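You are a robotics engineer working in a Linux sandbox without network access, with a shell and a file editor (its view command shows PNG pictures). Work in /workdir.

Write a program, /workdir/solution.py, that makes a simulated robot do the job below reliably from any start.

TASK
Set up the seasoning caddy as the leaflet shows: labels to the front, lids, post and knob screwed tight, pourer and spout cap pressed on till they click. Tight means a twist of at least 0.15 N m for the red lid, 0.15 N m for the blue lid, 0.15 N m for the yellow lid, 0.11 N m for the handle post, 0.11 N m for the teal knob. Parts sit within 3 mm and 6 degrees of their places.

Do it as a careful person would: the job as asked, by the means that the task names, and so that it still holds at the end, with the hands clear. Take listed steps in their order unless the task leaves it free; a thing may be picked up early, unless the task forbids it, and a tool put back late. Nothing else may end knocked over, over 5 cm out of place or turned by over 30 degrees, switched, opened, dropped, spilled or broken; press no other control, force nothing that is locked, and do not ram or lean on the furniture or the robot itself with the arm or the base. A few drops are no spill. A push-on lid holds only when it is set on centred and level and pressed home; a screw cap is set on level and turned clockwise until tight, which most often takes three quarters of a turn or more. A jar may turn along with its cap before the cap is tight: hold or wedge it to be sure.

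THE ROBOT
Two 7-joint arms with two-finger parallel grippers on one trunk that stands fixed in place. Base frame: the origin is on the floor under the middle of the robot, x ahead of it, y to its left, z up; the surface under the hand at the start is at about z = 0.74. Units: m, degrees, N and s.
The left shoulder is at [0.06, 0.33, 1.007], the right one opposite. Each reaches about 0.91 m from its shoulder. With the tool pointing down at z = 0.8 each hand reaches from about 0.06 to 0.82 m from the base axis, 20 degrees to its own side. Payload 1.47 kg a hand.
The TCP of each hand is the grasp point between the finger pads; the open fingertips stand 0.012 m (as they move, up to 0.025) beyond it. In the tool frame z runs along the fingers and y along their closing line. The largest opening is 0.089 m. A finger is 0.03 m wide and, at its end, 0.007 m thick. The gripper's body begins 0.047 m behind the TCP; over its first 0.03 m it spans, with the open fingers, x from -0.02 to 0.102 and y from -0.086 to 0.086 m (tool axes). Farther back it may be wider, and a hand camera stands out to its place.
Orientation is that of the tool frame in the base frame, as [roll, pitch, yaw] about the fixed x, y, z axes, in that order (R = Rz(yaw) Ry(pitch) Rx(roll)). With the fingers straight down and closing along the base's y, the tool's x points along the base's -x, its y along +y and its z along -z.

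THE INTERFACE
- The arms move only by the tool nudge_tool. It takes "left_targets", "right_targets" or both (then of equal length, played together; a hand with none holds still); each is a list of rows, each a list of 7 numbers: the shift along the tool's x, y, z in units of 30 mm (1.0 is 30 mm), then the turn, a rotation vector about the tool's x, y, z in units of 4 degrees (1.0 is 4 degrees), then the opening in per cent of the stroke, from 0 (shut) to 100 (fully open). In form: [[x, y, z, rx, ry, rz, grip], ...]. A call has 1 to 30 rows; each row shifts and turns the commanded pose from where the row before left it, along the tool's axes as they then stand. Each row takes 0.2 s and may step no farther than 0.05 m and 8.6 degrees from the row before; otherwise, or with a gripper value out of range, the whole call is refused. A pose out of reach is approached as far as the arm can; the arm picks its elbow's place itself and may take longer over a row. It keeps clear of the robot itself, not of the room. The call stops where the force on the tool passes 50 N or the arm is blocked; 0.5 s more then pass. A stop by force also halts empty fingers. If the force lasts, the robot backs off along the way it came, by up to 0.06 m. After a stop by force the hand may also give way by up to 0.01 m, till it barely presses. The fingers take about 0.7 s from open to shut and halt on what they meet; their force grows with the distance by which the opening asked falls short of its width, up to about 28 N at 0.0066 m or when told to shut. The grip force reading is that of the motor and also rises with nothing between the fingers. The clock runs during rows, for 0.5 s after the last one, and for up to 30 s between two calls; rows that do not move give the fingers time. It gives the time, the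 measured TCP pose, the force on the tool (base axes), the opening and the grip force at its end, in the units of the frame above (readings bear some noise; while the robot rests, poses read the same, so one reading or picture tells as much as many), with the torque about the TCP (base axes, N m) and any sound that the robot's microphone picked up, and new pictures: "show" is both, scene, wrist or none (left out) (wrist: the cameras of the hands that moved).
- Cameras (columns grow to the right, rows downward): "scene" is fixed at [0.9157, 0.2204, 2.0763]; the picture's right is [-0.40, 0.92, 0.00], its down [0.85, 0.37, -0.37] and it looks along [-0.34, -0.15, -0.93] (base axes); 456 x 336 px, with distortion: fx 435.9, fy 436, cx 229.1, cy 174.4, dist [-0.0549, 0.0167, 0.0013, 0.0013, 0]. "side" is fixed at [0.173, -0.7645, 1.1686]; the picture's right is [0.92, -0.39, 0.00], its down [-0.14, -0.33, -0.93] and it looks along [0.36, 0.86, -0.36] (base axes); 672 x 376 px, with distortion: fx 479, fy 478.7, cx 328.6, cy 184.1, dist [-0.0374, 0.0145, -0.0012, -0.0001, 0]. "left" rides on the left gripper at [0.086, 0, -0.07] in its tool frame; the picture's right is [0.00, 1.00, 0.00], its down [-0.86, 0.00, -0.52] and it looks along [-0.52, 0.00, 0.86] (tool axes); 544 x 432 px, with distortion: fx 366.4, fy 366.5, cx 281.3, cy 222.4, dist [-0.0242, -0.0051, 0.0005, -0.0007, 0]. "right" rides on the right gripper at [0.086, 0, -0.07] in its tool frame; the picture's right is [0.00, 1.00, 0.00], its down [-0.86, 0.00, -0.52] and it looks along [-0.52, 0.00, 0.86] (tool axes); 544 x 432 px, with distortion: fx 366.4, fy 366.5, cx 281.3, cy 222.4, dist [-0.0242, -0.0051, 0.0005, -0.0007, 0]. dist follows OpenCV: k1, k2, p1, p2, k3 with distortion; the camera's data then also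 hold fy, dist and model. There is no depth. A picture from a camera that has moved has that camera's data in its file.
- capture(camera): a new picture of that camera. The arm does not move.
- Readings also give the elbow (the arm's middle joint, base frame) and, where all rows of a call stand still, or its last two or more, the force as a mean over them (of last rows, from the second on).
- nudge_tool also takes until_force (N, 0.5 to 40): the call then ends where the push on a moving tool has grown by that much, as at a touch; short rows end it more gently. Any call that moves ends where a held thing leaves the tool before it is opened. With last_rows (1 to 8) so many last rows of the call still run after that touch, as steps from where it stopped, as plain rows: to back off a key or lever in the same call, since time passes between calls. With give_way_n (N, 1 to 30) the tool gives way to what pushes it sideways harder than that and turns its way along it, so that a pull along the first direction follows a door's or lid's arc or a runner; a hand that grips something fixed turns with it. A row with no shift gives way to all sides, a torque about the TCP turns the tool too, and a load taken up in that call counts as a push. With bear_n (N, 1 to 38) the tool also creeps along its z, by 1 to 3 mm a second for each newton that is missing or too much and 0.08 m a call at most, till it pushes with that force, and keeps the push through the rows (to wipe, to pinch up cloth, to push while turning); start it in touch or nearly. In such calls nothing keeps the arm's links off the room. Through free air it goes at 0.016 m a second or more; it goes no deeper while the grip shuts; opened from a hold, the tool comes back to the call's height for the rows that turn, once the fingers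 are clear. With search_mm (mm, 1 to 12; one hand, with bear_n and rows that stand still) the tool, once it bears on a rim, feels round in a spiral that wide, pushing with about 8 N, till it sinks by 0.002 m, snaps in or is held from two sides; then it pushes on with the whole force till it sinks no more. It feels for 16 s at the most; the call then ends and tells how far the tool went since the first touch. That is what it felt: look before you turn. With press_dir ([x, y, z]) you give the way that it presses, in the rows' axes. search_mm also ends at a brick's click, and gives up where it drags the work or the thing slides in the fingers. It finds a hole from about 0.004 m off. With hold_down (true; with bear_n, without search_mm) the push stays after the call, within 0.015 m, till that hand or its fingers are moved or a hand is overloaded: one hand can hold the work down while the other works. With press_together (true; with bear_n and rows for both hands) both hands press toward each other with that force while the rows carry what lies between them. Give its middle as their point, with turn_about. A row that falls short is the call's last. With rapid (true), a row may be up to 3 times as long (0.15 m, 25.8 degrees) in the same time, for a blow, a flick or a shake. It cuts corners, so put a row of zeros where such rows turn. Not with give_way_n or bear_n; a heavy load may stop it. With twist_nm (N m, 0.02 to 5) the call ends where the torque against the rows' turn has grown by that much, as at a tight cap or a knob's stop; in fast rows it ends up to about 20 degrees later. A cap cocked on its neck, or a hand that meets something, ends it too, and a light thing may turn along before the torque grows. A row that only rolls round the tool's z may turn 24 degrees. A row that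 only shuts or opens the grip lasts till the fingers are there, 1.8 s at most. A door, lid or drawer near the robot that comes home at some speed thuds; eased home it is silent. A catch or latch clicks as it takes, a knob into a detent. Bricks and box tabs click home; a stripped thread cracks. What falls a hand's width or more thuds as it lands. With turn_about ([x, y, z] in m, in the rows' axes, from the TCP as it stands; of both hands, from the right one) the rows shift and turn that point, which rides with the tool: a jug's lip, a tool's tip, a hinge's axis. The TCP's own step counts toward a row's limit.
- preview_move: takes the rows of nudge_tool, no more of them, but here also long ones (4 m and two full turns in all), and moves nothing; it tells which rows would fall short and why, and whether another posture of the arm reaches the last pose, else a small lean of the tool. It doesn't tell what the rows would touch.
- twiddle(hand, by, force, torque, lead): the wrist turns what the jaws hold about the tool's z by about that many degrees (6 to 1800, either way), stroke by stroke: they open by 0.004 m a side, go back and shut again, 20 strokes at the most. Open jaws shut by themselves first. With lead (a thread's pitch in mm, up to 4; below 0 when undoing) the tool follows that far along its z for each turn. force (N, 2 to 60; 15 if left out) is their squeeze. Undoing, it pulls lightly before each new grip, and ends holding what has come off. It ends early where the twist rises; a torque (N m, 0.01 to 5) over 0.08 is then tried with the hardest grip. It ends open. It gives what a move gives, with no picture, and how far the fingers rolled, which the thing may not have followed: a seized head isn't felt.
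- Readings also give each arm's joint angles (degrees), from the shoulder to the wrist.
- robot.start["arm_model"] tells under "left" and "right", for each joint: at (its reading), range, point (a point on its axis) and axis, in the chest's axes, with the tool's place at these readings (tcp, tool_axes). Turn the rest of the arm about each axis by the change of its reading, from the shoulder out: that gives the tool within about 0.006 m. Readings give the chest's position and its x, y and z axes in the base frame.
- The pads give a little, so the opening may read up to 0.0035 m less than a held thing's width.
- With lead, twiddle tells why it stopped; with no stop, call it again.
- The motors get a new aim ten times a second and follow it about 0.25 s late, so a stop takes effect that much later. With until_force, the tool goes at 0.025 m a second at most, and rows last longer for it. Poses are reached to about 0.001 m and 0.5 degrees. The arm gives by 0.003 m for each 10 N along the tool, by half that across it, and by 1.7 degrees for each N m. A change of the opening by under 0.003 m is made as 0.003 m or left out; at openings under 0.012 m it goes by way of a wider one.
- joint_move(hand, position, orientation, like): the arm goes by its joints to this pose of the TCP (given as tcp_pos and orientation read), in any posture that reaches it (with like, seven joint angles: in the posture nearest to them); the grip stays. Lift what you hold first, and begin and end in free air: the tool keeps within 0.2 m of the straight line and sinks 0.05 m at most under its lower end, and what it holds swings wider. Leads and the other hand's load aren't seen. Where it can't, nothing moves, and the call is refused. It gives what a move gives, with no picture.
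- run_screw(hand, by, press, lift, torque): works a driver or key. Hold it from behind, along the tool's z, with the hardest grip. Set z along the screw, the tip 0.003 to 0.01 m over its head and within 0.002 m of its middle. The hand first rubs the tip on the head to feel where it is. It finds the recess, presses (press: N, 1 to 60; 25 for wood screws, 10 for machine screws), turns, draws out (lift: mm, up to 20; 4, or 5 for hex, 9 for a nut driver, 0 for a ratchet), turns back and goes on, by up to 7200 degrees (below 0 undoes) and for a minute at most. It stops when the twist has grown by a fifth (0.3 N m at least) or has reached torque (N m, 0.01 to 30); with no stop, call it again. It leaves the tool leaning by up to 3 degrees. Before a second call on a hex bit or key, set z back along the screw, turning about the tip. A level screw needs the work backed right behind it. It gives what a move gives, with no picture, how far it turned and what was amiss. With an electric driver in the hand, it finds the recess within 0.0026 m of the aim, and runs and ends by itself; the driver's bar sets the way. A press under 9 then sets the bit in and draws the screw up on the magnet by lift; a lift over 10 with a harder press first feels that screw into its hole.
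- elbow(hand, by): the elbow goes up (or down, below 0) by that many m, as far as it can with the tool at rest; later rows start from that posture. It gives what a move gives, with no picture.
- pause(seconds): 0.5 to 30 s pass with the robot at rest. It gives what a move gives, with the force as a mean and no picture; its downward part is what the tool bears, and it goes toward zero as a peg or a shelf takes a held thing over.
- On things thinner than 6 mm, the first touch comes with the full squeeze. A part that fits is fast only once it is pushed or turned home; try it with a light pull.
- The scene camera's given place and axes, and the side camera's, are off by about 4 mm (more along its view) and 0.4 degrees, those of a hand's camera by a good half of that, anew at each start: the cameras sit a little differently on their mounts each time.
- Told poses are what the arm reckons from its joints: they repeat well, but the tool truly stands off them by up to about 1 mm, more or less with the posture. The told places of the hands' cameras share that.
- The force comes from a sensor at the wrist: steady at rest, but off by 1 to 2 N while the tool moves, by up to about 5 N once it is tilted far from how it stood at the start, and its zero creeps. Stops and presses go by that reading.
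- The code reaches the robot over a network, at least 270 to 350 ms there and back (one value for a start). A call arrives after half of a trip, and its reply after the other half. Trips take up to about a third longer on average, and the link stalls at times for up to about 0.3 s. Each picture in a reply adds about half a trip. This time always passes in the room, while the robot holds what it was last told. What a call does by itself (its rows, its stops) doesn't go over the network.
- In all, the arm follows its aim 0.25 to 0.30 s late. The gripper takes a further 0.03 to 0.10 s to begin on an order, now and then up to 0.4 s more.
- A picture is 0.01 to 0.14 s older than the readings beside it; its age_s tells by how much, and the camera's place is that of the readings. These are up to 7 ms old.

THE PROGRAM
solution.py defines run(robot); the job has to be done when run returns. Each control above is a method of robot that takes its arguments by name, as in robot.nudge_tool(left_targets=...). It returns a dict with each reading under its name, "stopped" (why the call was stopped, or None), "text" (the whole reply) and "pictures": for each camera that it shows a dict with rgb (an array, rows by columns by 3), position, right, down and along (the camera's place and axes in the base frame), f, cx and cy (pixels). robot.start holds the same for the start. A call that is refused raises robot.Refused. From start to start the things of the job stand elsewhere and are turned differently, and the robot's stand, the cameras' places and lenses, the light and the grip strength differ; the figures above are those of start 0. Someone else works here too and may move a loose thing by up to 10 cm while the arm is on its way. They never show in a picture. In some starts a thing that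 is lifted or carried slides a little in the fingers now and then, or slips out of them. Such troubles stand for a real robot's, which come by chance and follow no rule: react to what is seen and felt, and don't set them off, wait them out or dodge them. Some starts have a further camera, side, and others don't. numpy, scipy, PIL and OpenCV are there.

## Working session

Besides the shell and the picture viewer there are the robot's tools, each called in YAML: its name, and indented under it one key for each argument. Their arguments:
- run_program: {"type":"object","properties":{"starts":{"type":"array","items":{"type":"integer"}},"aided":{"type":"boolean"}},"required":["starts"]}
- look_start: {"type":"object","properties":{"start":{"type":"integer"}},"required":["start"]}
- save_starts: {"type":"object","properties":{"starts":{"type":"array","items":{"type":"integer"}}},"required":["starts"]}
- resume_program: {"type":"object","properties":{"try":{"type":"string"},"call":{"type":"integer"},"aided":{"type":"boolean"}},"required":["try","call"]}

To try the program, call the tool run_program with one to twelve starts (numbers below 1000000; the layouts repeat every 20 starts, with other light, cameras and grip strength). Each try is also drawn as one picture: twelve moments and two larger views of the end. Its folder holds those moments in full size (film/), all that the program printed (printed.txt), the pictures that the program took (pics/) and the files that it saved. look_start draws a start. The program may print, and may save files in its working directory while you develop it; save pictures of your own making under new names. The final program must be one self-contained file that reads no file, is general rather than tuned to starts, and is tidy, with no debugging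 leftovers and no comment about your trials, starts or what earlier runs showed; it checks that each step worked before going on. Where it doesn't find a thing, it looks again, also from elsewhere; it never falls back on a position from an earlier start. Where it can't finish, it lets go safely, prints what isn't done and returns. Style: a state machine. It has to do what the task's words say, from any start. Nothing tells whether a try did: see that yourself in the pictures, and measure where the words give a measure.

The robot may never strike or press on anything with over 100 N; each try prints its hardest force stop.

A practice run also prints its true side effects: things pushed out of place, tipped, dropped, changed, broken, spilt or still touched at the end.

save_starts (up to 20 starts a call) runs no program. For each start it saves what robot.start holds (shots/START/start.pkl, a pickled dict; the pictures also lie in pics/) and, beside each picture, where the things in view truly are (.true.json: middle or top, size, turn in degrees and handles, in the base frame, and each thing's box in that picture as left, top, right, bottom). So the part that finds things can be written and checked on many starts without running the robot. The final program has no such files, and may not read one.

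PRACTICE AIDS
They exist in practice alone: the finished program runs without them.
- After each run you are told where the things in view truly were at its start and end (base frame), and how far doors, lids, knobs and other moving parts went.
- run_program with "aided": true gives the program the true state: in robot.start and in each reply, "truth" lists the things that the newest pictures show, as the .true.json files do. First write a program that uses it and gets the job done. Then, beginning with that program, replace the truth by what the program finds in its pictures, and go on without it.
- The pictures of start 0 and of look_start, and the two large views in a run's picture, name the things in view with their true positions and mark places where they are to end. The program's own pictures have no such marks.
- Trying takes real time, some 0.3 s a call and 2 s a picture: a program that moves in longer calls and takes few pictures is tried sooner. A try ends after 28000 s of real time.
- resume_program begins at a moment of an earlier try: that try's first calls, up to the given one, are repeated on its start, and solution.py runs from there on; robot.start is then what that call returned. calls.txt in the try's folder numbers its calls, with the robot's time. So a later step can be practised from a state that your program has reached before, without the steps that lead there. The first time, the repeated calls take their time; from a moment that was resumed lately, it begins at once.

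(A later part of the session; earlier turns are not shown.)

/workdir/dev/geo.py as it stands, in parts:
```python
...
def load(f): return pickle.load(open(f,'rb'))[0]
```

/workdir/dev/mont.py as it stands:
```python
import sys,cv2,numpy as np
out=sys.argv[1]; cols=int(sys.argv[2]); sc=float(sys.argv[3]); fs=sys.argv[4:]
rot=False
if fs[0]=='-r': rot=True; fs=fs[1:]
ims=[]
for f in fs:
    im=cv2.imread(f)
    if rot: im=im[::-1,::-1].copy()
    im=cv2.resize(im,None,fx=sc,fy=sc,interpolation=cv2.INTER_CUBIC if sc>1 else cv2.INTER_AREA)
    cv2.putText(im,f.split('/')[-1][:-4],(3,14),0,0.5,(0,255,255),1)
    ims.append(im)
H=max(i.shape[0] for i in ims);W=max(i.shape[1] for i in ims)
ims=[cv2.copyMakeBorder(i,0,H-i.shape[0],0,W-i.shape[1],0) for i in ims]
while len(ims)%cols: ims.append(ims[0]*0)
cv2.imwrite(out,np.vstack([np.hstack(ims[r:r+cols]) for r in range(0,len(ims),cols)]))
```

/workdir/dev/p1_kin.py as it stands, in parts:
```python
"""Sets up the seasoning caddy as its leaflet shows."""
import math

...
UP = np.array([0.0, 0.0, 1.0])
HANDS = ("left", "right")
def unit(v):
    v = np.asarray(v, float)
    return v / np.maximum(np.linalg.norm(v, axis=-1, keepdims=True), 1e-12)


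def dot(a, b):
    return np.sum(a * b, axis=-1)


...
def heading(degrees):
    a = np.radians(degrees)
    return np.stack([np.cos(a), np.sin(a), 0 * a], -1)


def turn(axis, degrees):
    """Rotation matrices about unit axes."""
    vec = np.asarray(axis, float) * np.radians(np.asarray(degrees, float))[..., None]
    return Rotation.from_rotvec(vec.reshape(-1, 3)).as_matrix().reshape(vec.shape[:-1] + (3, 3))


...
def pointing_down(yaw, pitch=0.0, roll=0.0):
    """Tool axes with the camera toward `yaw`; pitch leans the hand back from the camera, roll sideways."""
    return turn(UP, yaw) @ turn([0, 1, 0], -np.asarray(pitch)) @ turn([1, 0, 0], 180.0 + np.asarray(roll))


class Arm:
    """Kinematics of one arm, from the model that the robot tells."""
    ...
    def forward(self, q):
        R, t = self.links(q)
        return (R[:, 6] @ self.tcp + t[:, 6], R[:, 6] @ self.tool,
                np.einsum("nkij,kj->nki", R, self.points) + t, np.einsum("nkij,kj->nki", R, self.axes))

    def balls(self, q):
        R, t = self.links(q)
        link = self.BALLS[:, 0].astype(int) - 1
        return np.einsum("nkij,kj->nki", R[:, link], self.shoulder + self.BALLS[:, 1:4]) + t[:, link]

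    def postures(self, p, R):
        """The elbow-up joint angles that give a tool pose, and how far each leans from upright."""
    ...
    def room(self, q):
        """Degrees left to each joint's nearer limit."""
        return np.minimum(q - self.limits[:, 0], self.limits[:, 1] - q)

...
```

```bash
cd /workdir; ls runs/003_start0 runs/003_start0/pics pics | head -120; python3 -c "
import pickle;s=pickle.load(open('shots/2/start.pkl','rb'));print(s.keys());print(s['text']);print({k:(v if k!='rgb' else v.shape) for k,v in s['pictures']['left'].items()})"; cat runs/005_start5/calls.txt | head -20
```

```text
pics:

runs/003_start0:
cad_front.pkl
cad_front.png
cad_l.pkl
cad_l.png
cad_top.pkl
cad_top.png
cad_top2.pkl
cad_top2.png
calls.txt
cap.pkl
cap.png
cruet.pkl
cruet.png
cruet2.pkl
cruet2.png
film
film.png
garlic.pkl
garlic.png
lid.pkl
lid.png
pepper.pkl
pepper.png
pics
post.pkl
post.png
pourer.pkl
pourer.png
printed.txt
salt.pkl
salt.png
salt_top.pkl
salt_top.png
sifter.pkl
sifter.png
solution.py
spoon.pkl
spoon.png
spoon2.pkl
spoon2.png

runs/003_start0/pics:
000_left.json
000_left.png
000_right.json
000_right.png
000_scene.json
000_scene.png
000_side.json
000_side.png
003_left.json
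003_left.png
006_left.json
006_left.png
008_left.json
008_left.png
010_left.json
010_left.png
014_left.json
014_left.png
017_left.json
017_left.png
019_left.json
019_left.png
021_left.json
021_left.png
026_left.json
026_left.png
028_left.json
028_left.png
032_right.json
032_right.png
034_right.json
034_right.png
036_right.json
036_right.png
040_right.json
040_right.png
044_right.json
044_right.png
046_right.json
046_right.png
050_right.json
050_right.png
dict_keys(['stopped', 'text', 'time', 'left_tcp_pos', 'left_orientation', 'left_ft_force', 'left_moment', 'left_opening', 'left_grasp_force', 'left_joint angles', 'left_elbow', 'right_tcp_pos', 'right_orientation', 'right_ft_force', 'right_moment', 'right_opening', 'right_grasp_force', 'right_joint angles', 'right_elbow', 'chest position', 'chest axes', 'pictures', 'arm_model'])
time: 0.0
left_tcp_pos: [0.4159, 0.2034, 1.0362]
left_orientation: [-180.0, 0.0, -180.0]
left_ft_force: [0.0, 0.0, 0.0]
left_moment: [0.0, 0.0, 0.0]
left_opening: 0.0889
left_grasp_force: 0.1
left_joint angles: [25.1, -19.7, -4.7, 125.3, -1.7, 74.3, -158.9]
left_elbow: [0.0171, 0.3548, 1.3011]
right_tcp_pos: [0.4242, -0.1842, 1.0675]
right_orientation: [-180.0, 0.0, -180.0]
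right_ft_force: [0.0, 0.0, 0.0]
right_moment: [0.0, 0.0, 0.0]
right_opening: 0.0889
right_grasp_force: 0.0
right_joint angles: [82.6, -28.1, -47.8, 116.8, -20.6, 83.3, -139.2]
right_elbow: [0.0851, -0.4411, 1.282]
chest position: [0.0, 0.0002, 1.0071]
chest axes: [[1.0, 0.0004, 0.0], [-0.0004, 1.0, 0.0], [0.0, 0.0, 1.0]]
{'position': array([0.33  , 0.2028, 1.1058]), 'right': array([-1.2e-03,  1.0e+00, -9.0e-04]), 'down': array([0.8554, 0.0014, 0.518 ]), 'along': array([ 5.180e-01, -1.000e-04, -8.554e-01]), 'f': 366.4, 'cx': 281.3, 'cy': 222.4, 'fy': 366.5, 'dist': array([-0.0242, -0.0051,  0.0005, -0.0007,  0.    ]), 'model': 'radial', 'age_s': 0.122, 'rgb': (432, 544, 3)}
1 3.8 s joint_move
2 4.3 s capture
3 5.5 s nudge_tool
4 6.8 s nudge_tool
5 10.7 s joint_move
6 13.4 s nudge_tool
7 15.4 s nudge_tool
8 18.1 s nudge_tool
9 20.6 s joint_move
10 22.7 s nudge_tool
11 23.1 s capture
12 26.5 s nudge_tool
13 26.9 s capture
14 28.4 s nudge_tool
15 30.6 s nudge_tool
16 31.1 s capture
17 31.6 s capture
18 33.1 s nudge_tool
19 34.4 s nudge_tool
20 37.2 s joint_move
```

```bash
cd /workdir; python3 dev/mont.py pics/m.png 5 0.7 -r $(for i in 0 1 2 3 4 5 6 7 8 9 10 11 12 13 14 15 16 17 18 19; do echo shots/$i/pics/000_left.png; done)
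```

```text
(no output)
```

View /workdir/pics/m.png

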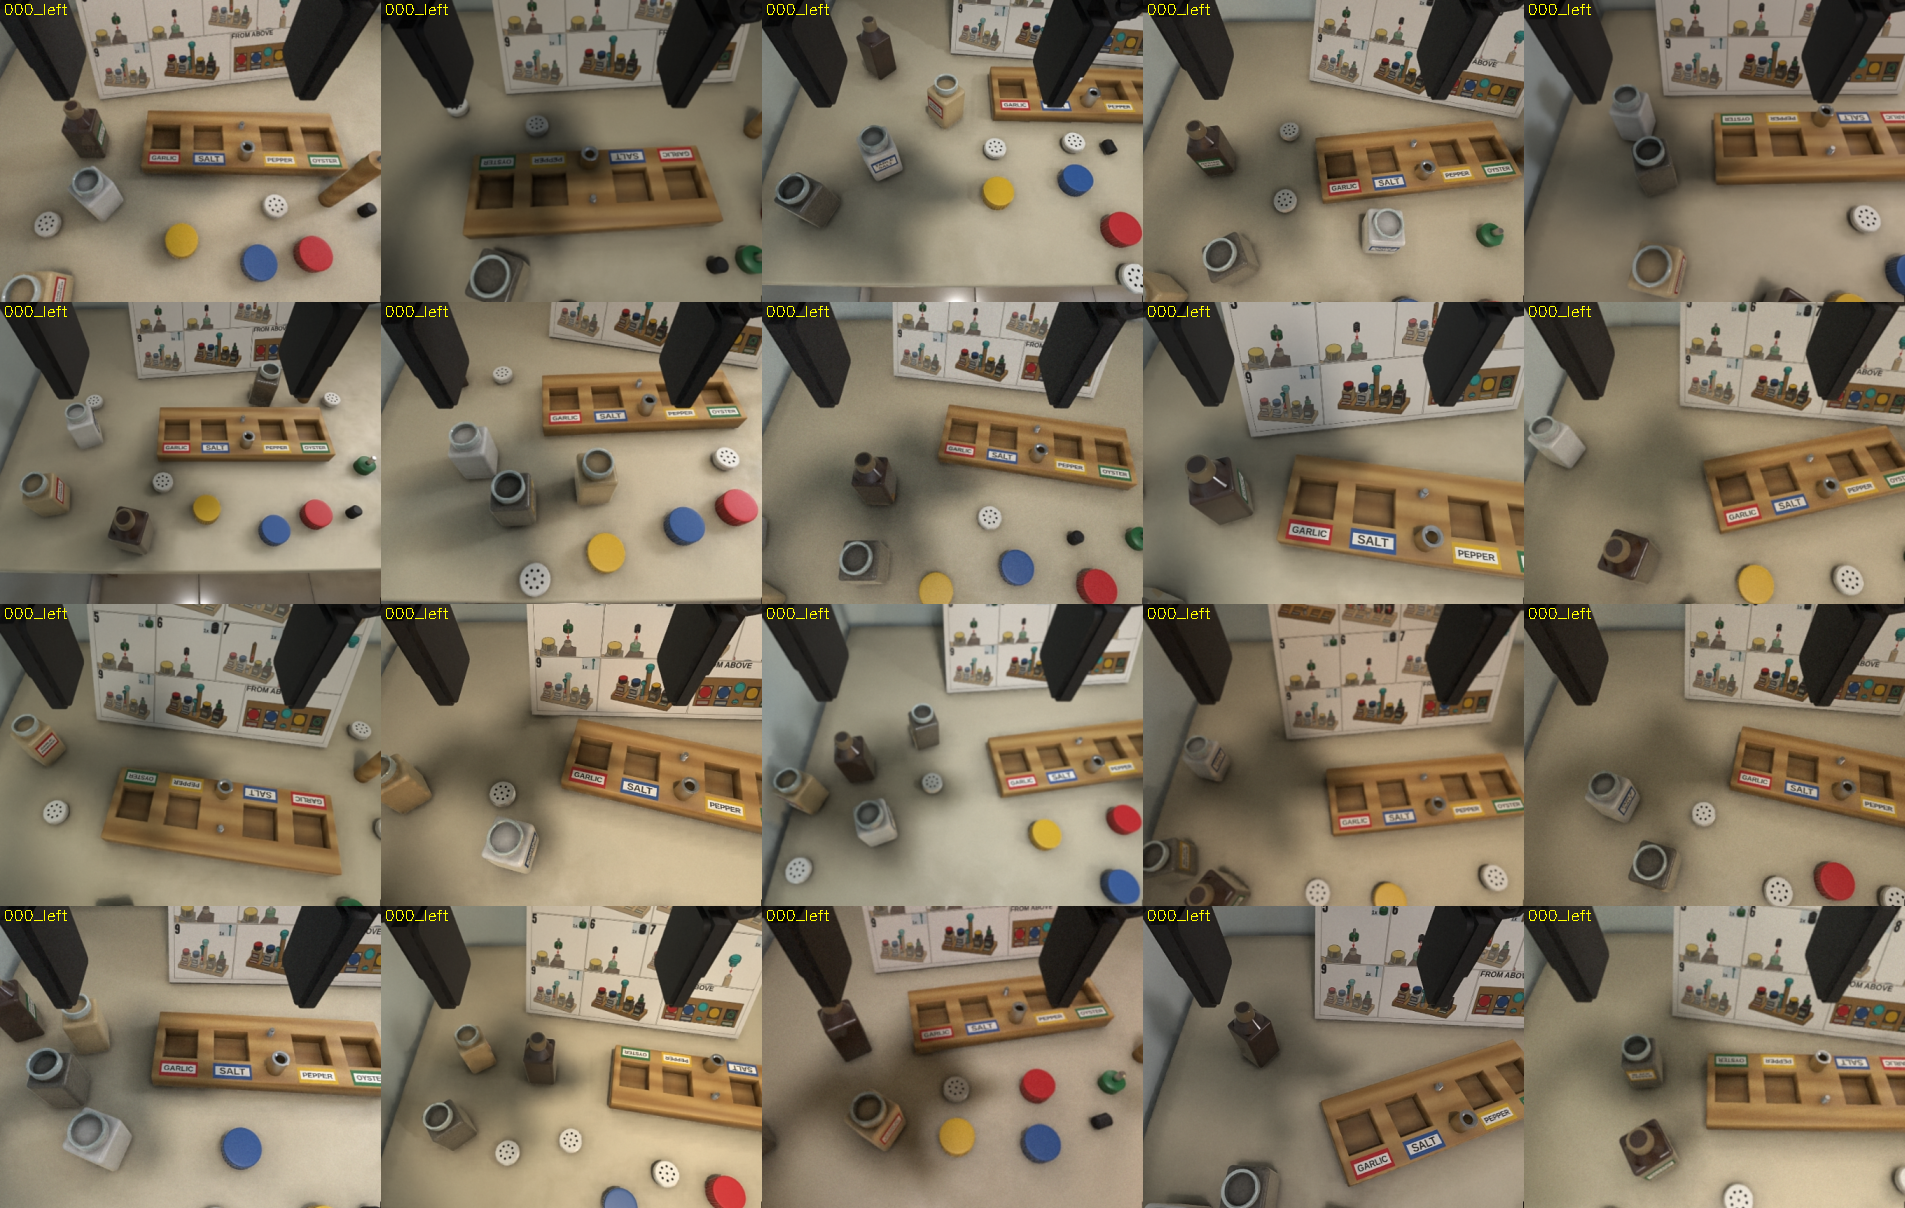

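```bash
cd /workdir; python3 dev/mont.py pics/m.png 4 0.9 -r $(for n in cad_l cad_top cap cruet cruet2 garlic lid pepper post pourer salt salt_top sifter spoon spoon2 cad_front; do echo runs/003_start0/$n.png; done); ls runs/*/*.png | grep -v film | grep -v 003_ | tr '\n' ' '
```

```text
runs/002_start0/leaf0.png runs/002_start0/leaf1.png runs/002_start0/leaf2.png runs/002_start0/leaf3.png runs/002_start0/leaf4.png runs/005_start5/hold_garlic.png runs/005_start5/hold_oyster.png runs/005_start5/hold_pepper.png runs/005_start5/hold_salt.png runs/006_start5/side_red.png runs/006_start5/side_sifter.png runs/006_start5/under_red.png runs/006_start5/under_sifter.png runs/007_start5/side_black.png runs/007_start5/side_knob.png runs/007_start5/side_pourer.png runs/007_start5/under_black.png runs/007_start5/under_knob.png runs/007_start5/under_pourer.png runs/008_start5/done_sifter.png runs/008_start5/hold_lid.png runs/008_start5/hold_sifter.png runs/012_start5/done_cap.png runs/012_start5/done_pourer.png runs/012_start5/hold_cap.png runs/012_start5/hold_pourer.png runs/013_start5/done_knob.png runs/013_start5/done_post.png runs/013_start5/hold_knob.png runs/013_start5/hold_post.png runs/014_start5/done_knob.png runs/014_start5/hold_spoon.png runs/014_start5/spoon0.png runs/014_start5/spoon1.png runs/014_start5/spoon2.png runs/014_start5/spoon3.png runs/015_start5/done_knob.png runs/015_start5/done_spoon.png runs/015_start5/hold_spoon.png 
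```

View /workdir/pics/m.png

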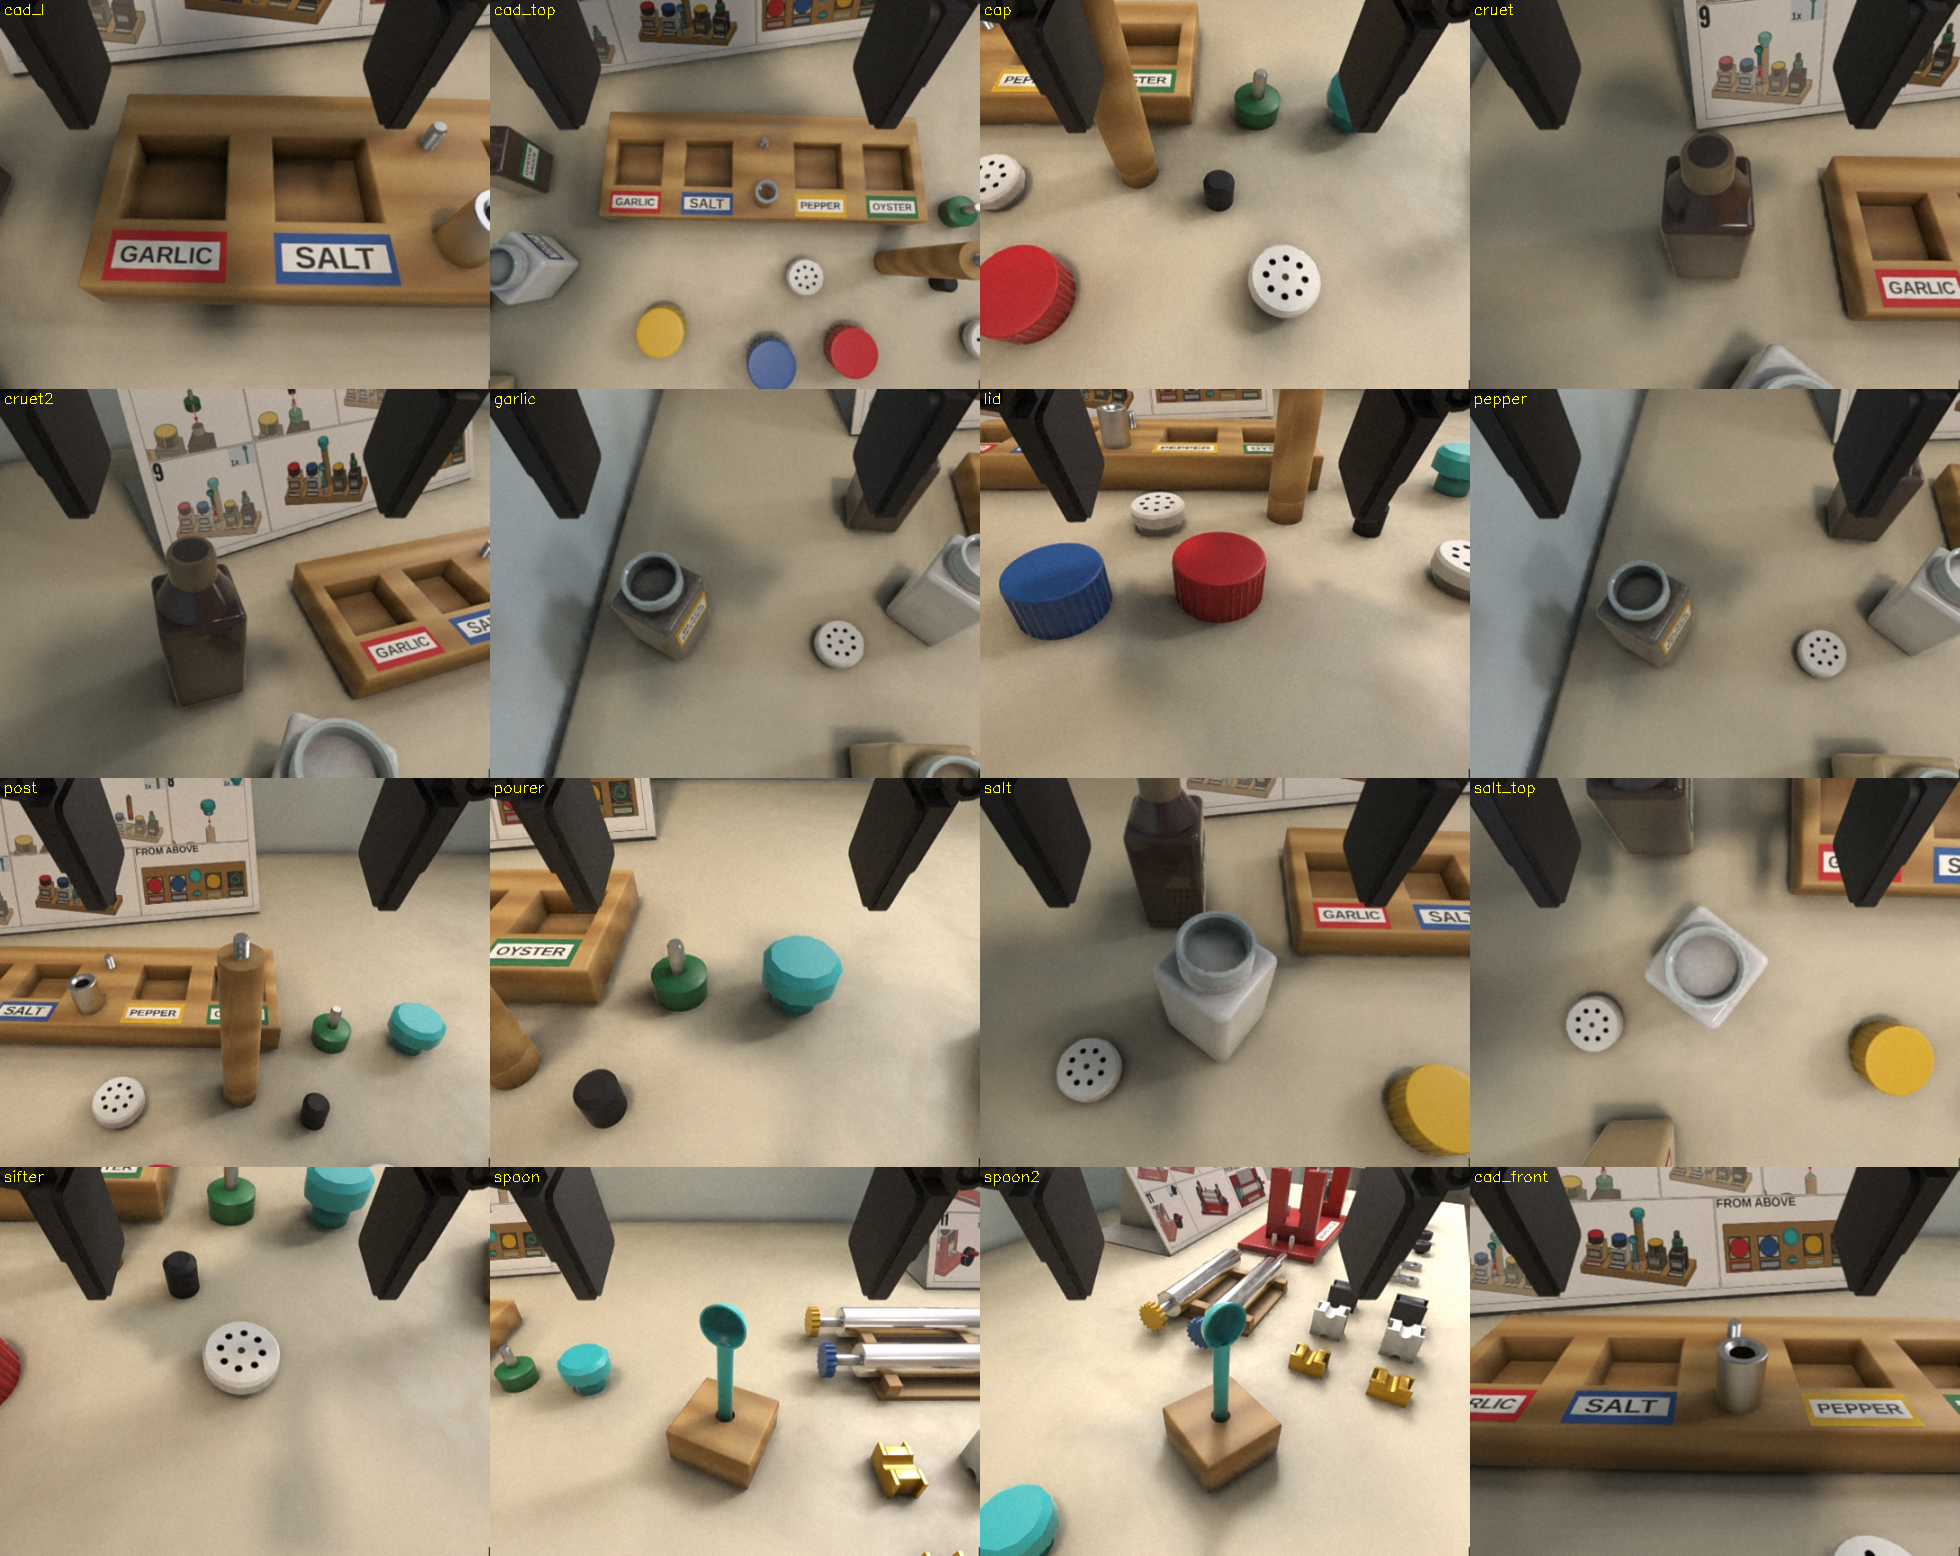

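```bash
cd /workdir; cat > dev/p2_shapes.py <<'EOF'


def pose(p=(0, 0, 0), R=np.eye(3)):
    T = np.eye(4)
    T[:3, :3], T[:3, 3] = R, p
    return T


def standing(p, yaw):
    return pose(p, turn(UP, yaw))


def raised(T, by):
    return pose(T[:3, 3] + by * UP, T[:3, :3])


def yaw_of(T):
    return math.degrees(math.atan2(T[1, 0], T[0, 0]))


def tilt_of(T):
    return math.degrees(math.acos(np.clip(T[2, 2], -1, 1)))


def outward(T, points):
    return points @ T[:3, :3].T + T[:3, 3]


def inward(T, points):
    return (points - T[:3, 3]) @ T[:3, :3]


class Prism:
    """A rectangle with rounded corners, drawn out along z. Sizes are given in mm."""

    def __init__(self, foot, top, half, corner=None, at=(0, 0), colour=None, edges="", facing_front=False):
        half_x, half_y = np.broadcast_to(half, 2)
        self.half = np.array([half_x, half_y, (top - foot) / 2]) / 1000
        self.corner = (min(half_x, half_y) if corner is None else corner) / 1000
        self.frame = pose(R=turn([1, 0, 0], 90.0 * facing_front)) @ pose(np.array([*at, (foot + top) / 2]) / 1000)
        self.colour, self.edges = colour, edges
        self.solid = top > foot

    def rim(self, count):
        """Evenly spread points round the section, with their outward normals."""
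        angle = np.arange(0.0, 360.0, 3.0) + 1.5
        normals = heading(angle)
        line = np.sign(normals) * (self.half - self.corner) + self.corner * normals
        line, normals = np.vstack([line, line[:1]]), np.vstack([normals, normals[:1]])
        way = np.r_[0, np.cumsum(np.linalg.norm(np.diff(line, axis=0), axis=1) + 1e-9)]
        where = (np.arange(count) + 0.5) * way[-1] / count
        points, normals = (np.stack([np.interp(where, way, c) for c in a.T], 1) for a in (line, normals))
        return points, unit(normals)

    def girth(self):
        return 4 * (self.half[0] + self.half[1] - 2 * self.corner) + 2 * math.pi * self.corner

    def wire(self, spacing=0.006):
        """Points on both rims and on four lines between them."""
        rim = self.rim(max(8, int(self.girth() / spacing)))[0]
        diagonal = heading(np.arange(45.0, 360.0, 90.0))
        corners = np.sign(diagonal) * (self.half - self.corner) + self.corner * diagonal
        heights = np.linspace(-1, 1, 2 + int(2 * self.half[2] / spacing)) * self.half[2]
        points = [rim + z * UP for z in heights[[0, -1]]] + [corners + z * UP for z in heights]
        return outward(self.frame, np.vstack(points))

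    def distance(self, points):
        q = np.abs(inward(self.frame, points)) - self.half
        x, y, z = q[..., 0] + self.corner, q[..., 1] + self.corner, q[..., 2]
        side = np.hypot(np.maximum(x, 0), np.maximum(y, 0)) + np.minimum(np.maximum(x, y), 0) - self.corner
        return np.hypot(np.maximum(side, 0), np.maximum(z, 0)) + np.minimum(np.maximum(side, z), 0)

    def hides(self, eye, points, grown):
        """Whether the prism, grown by a margin, stands between the eye and each point."""
        eye, half = inward(self.frame, eye), np.maximum(self.half + grown, 1e-5)
        ray = inward(self.frame, points) - eye + 1e-12
        low, high = (-half - eye) / ray, (half - eye) / ray
        enter, leave = np.minimum(low, high).max(axis=1), np.maximum(low, high).min(axis=1)
        radius = np.hypot(*(self.half[:2] - self.corner)) + self.corner + grown
        a, b = dot(ray[:, :2], ray[:, :2]), ray[:, :2] @ eye[:2]
        root = np.sqrt(np.maximum(b * b - a * (eye[:2] @ eye[:2] - radius ** 2), 0))
        return np.maximum(np.maximum(enter, (-b - root) / a), 0) < np.minimum(np.minimum(leave, (root - b) / a), 1)


class Shape:
    """A rigid body made of prisms; flat ones are only marks on it."""

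    def __init__(self, *prisms):
        self.prisms = prisms
        self.solids = [prism for prism in prisms if prism.solid]
        self.wire = np.vstack([prism.wire() for prism in self.solids])
        self.low, self.high = self.wire.min(axis=0), self.wire.max(axis=0)
        self.middle = (self.low + self.high) / 2
        self.radius = np.linalg.norm(self.wire - self.middle, axis=1).max()

    def distance(self, points):
        return np.min([prism.distance(points) for prism in self.solids], axis=0)

    def nearest(self, points, within):
        close = points[((points > self.low - within) & (points < self.high + within)).all(axis=1)]
        return min(within, self.distance(close).min()) if len(close) else within

    def gap(self, T, other, other_T, within):
        """The distance between two placed shapes, or `within` if it is larger."""
        apart = np.linalg.norm(outward(T, self.middle) - outward(other_T, other.middle))
        if apart > self.radius + other.radius + within:
            return within
        relative = np.linalg.solve(T, other_T)
        return min(self.nearest(outward(relative, other.wire), within),
                   other.nearest(inward(relative, self.wire), within))


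@functools.lru_cache(maxsize=None)
def gripper_shape(millimetres):
    half = millimetres / 2
    tip = 55 * math.cos(math.asin((half - 9) / 55)) - 29.9
    fingers = [Prism(foot, top, (width, out / 2), 0, (0, side * (half + out / 2))) for side in (1, -1)
               for foot, top, width, out in ((tip - 12, tip, 16, 7.5), (tip - 40, tip - 12, 16, 14),
                                             (tip - 56, tip - 38, 16, 26), (-85, tip - 56, 12, 44))]
    return Shape(Prism(-90, -43, (30, 53), 10), Prism(-180, -90, (38, 53), 25), Prism(-250, -180, 42),
                 Prism(-120, -78, (15, 22), 0, (-45, 0)), Prism(-104, -60, (24, 18), 0, (90, 0)),
                 Prism(-128, -90, (25, 15), 0, (55, 0)), *fingers)


def gripper(opening):
    return gripper_shape(round(opening * 1000))
EOF
sed -i 's/^import math$/import functools\nimport math/' dev/p1_kin.py
cat > dev/survey0.py <<'EOF'

import pickle
TABLE=.74
def viewpoint(x,y,yaw,pitch,dist=.42,roll=0):
    R=pointing_down(yaw,pitch,roll)
    ray=R@np.array([-math.sin(math.radians(20)),0,math.cos(math.radians(20))])
    eye=np.array([x,y,TABLE])-ray*dist
    return pose(eye-R@np.array([.086,0,-.07]),R)
VIEWS=[('right',.34,-.18,0,20),('right',.62,-.18,0,20),('right',.48,-.22,90,15),('right',.48,-.05,-80,5),('right',.26,-.40,0,0),
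('left',.48,.10,-80,15),('left',.50,.40,-90,-5),('left',.62,.27,0,20),('left',.34,.27,0,20),('left',.45,.30,20,-8),('left',.48,.33,80,25)]
def best(A,T,q0):
    q,l=A.postures(T[:3,3],T[:3,:3])
    if not len(q): return None,9
    y=(A.balls(q)[:,:,1]+A.BALLS[:,4]).max(1)
    c=abs(l)+.1*abs(q-q0)[:,[0,2,4]].sum(1)+3000*np.maximum(y-.45,0)+np.maximum(15-A.room(q).min(1),0)*2
    return q[np.argmin(c)],c.min()
def check(A,q0,q1):
    q=np.linspace(q0,q1,30);p,R,_,_=A.forward(q)
    P=np.einsum('nij,kj->nki',R,gripper(.089).wire)+p[:,None]
    return max((A.balls(q)[:,:,1]+A.BALLS[:,4]).max(),P[...,1].max()),P[...,2].min()
def run(robot):
    st=robot.start;A={h:Arm(st,h) for h in HANDS};out=[]
    for h in HANDS: out.append((h,st['pictures'][h],{k:v for k,v in st.items() if k not in('pictures','truth')},st.get('truth')))
    for h,x,y,yaw,pitch in VIEWS:
        T=viewpoint(x,y,yaw,pitch);q0=np.array(st[h+'_joint angles']);q,c=best(A[h],T,q0)
        if q is None: print('no',h,x,y);continue
        ym,zm=check(A[h],q0,q)
        if ym>.475 or zm<.95: print('skip',h,x,y,ym,zm);continue
        t=st['time']
        try: st=robot.joint_move(hand=h,position=T[:3,3].tolist(),orientation=Rotation.from_matrix(T[:3,:3]).as_euler('xyz',degrees=True).tolist(),like=q.tolist())
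        except robot.Refused as e: print('refused',h,x,y,e);continue
        print(h,x,y,'dt %.1f dq %.0f miss %.1f'%(st['time']-t,abs(q-q0).max(),abs(q-st[h+'_joint angles']).max()),st['stopped'] or '')
        r=robot.capture(camera=h)
        out.append((h,r['pictures'][h],{k:v for k,v in st.items() if k not in('pictures','truth')},r.get('truth')))
    pickle.dump(out,open('survey.pkl','wb'))
EOF
cat dev/p1_kin.py dev/p2_shapes.py dev/survey0.py > solution.py
cat > /tmp/t.py <<'EOF'
import sys;sys.path.insert(0,'/workdir')
from solution import *
np.set_printoptions(precision=3,suppress=True,linewidth=160)
for s in (0,18,4):
  st=pickle.load(open(f'/workdir/shots/{s}/start.pkl','rb'));A={h:Arm(st,h) for h in HANDS};Q={h:np.array(st[h+'_joint angles']) for h in HANDS}
  for h,x,y,yaw,pitch in VIEWS:
    T=viewpoint(x,y,yaw,pitch);q,c=best(A[h],T,Q[h])
    print(h,x,y,T[:3,3],q if q is None else q.round(),round(c),q is not None and np.array(check(A[h],Q[h],q)));Q[h]=q if q is not None else Q[h]
print(len(gripper(.05).wire))
EOF
python3 /tmp/t.py
```

```text
right 0.34 -0.18 [ 0.283 -0.18   1.065] [ 46. -56.   0. 148. -15.  74.  48.] 9 [-0.068  1.03 ]
right 0.62 -0.18 [ 0.563 -0.18   1.065] [ 34.  -6. -14. 113. -10.  54.  24.] 5 [-0.066  1.048]
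right 0.48 -0.22 [ 0.48  -0.248  1.069] [  5. -11.  -2. 114.  15.  77. -90.] 7 [-0.091  1.042]
right 0.48 -0.05 [ 0.485 -0.079  1.068] [ 24.   5.   9.  95.  -5.  83. 114.] 6 [-0.003  1.047]
right 0.26 -0.4 [ 0.318 -0.4    1.065] [-15. -42.  -0. 136.  -0.  86. -15.] 6 [-0.003  1.053]
left 0.48 0.1 [0.475 0.128 1.069] [ 29. -10.  -8. 114.  12.  69. -63.] 5 [0.45  1.042]
left 0.5 0.4 [0.5   0.314 1.058] [  7.  -7.  -2. 110.  -5.  78. -84.] 5 [0.45  1.045]
left 0.62 0.27 [0.563 0.27  1.065] [  5. -10.   2. 118.  -3.  52.   9.] 1 [0.448 1.037]
left 0.34 0.27 [0.283 0.27  1.065] [  1. -71.  11. 153.   8.  77.   6.] 36 [0.45  1.048]
left 0.45 0.3 [0.546 0.335 1.053] [ 23.   9. -27.  92.   6.  88.  15.] 11 [0.477 1.039]
left 0.48 0.33 [0.465 0.246 1.059] [ 35. -10.  -9. 114. -26.  84. 111.] 8 [0.448 1.026]
right 0.34 -0.18 [ 0.283 -0.18   1.065] [ 46. -56.   0. 148. -15.  74.  48.] 3 [0.019 1.048]
right 0.62 -0.18 [ 0.563 -0.18   1.065] [ 34.  -6. -14. 113. -10.  54.  24.] 5 [-0.066  1.048]
right 0.48 -0.22 [ 0.48  -0.248  1.069] [  5. -11.  -2. 114.  15.  77. -90.] 7 [-0.091  1.042]
right 0.48 -0.05 [ 0.485 -0.079  1.068] [ 24.   5.   9.  95.  -5.  83. 114.] 6 [-0.003  1.047]
right 0.26 -0.4 [ 0.318 -0.4    1.065] [-15. -42.  -0. 136.  -0.  86. -15.] 6 [-0.003  1.053]
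left 0.48 0.1 [0.475 0.128 1.069] [ 29. -10.  -8. 114.  12.  69. -63.] 22 [0.567 1.018]
left 0.5 0.4 [0.5   0.314 1.058] [  7.  -7.  -2. 110.  -5.  78. -84.] 5 [0.45  1.045]
left 0.62 0.27 [0.563 0.27  1.065] [  5. -10.   2. 118.  -3.  52.   9.] 1 [0.448 1.037]
left 0.34 0.27 [0.283 0.27  1.065] [  1. -71.  11. 153.   8.  77.   6.] 37 [0.45  1.048]
left 0.45 0.3 [0.546 0.335 1.053] [ 23.   9. -27.  92.   6.  88.  15.] 11 [0.477 1.039]
left 0.48 0.33 [0.465 0.246 1.059] [ 35. -10.  -9. 114. -26.  84. 111.] 8 [0.448 1.026]
right 0.34 -0.18 [ 0.283 -0.18   1.065] [ 46. -56.   0. 148. -15.  74.  48.] 10 [-0.054  1.036]
right 0.62 -0.18 [ 0.563 -0.18   1.065] [ 34.  -6. -14. 114. -10.  54.  24.] 5 [-0.066  1.048]
right 0.48 -0.22 [ 0.48  -0.248  1.069] [  5. -11.  -2. 114.  15.  77. -90.] 7 [-0.091  1.042]
right 0.48 -0.05 [ 0.485 -0.079  1.068] [ 24.   5.   9.  95.  -5.  83. 114.] 6 [-0.003  1.047]
right 0.26 -0.4 [ 0.318 -0.4    1.065] [-15. -42.  -0. 136.  -0.  86. -15.] 6 [-0.003  1.053]
left 0.48 0.1 [0.475 0.128 1.069] [ 29. -10.  -8. 114.  12.  69. -63.] 16 [0.531 1.001]
left 0.5 0.4 [0.5   0.314 1.058] [  7.  -7.  -2. 110.  -5.  78. -84.] 5 [0.45  1.045]
left 0.62 0.27 [0.563 0.27  1.065] [  5. -10.   2. 118.  -3.  52.   9.] 1 [0.448 1.037]
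left 0.34 0.27 [0.283 0.27  1.065] [  1. -71.  11. 153.   8.  77.   6.] 37 [0.45  1.048]
left 0.45 0.3 [0.546 0.335 1.053] [ 23.   9. -27.  92.   6.  88.  15.] 11 [0.477 1.039]
left 0.48 0.33 [0.465 0.246 1.059] [ 35. -10.  -9. 114. -26.  84. 111.] 8 [0.448 1.026]
1178
```

```bash
cd /workdir; python3 - <<'EOF'
s=open('dev/survey0.py').read()
s=s.replace("('left',.34,.27,0,20),('left',.45,.30,20,-8)","('left',.35,.25,0,8),('left',.45,.24,20,-8)").replace("('right',.34,-.18,0,20)","('right',.35,-.18,0,8)")
s=s.replace("if ym>.475 or","if ym>max(.475,check(A[h],q0,q0)[0]+.008) or")
open('dev/survey0.py','w').write(s)
EOF
cat dev/p1_kin.py dev/p2_shapes.py dev/survey0.py > solution.py; python3 /tmp/t.py | sed -n 1,11p
```

```text
right 0.35 -0.18 [ 0.362 -0.18   1.07 ] [ 29. -34.  -0. 132.  -4.  74.  30.] 12 [-0.079  1.03 ]
right 0.62 -0.18 [ 0.563 -0.18   1.065] [ 34.  -6. -14. 113. -10.  54.  24.] 4 [-0.086  1.048]
right 0.48 -0.22 [ 0.48  -0.248  1.069] [  5. -11.  -2. 114.  15.  77. -90.] 7 [-0.091  1.042]
right 0.48 -0.05 [ 0.485 -0.079  1.068] [ 24.   5.   9.  95.  -5.  83. 114.] 6 [-0.003  1.047]
right 0.26 -0.4 [ 0.318 -0.4    1.065] [-15. -42.  -0. 136.  -0.  86. -15.] 6 [-0.003  1.053]
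left 0.48 0.1 [0.475 0.128 1.069] [ 29. -10.  -8. 114.  12.  69. -63.] 5 [0.45  1.042]
left 0.5 0.4 [0.5   0.314 1.058] [  7.  -7.  -2. 110.  -5.  78. -84.] 5 [0.45  1.045]
left 0.62 0.27 [0.563 0.27  1.065] [  5. -10.   2. 118.  -3.  52.   9.] 1 [0.448 1.037]
left 0.35 0.25 [0.362 0.25  1.07 ] [  1. -40.  11. 136.   6.  76.   9.] 14 [0.446 1.048]
left 0.45 0.24 [0.546 0.275 1.053] [ 9.  8. -4. 91.  4. 88. 24.] 3 [0.447 1.039]
left 0.48 0.33 [0.465 0.246 1.059] [ 10. -10.  14. 114. -22.  82. 108.] 8 [0.437 1.03 ]
```

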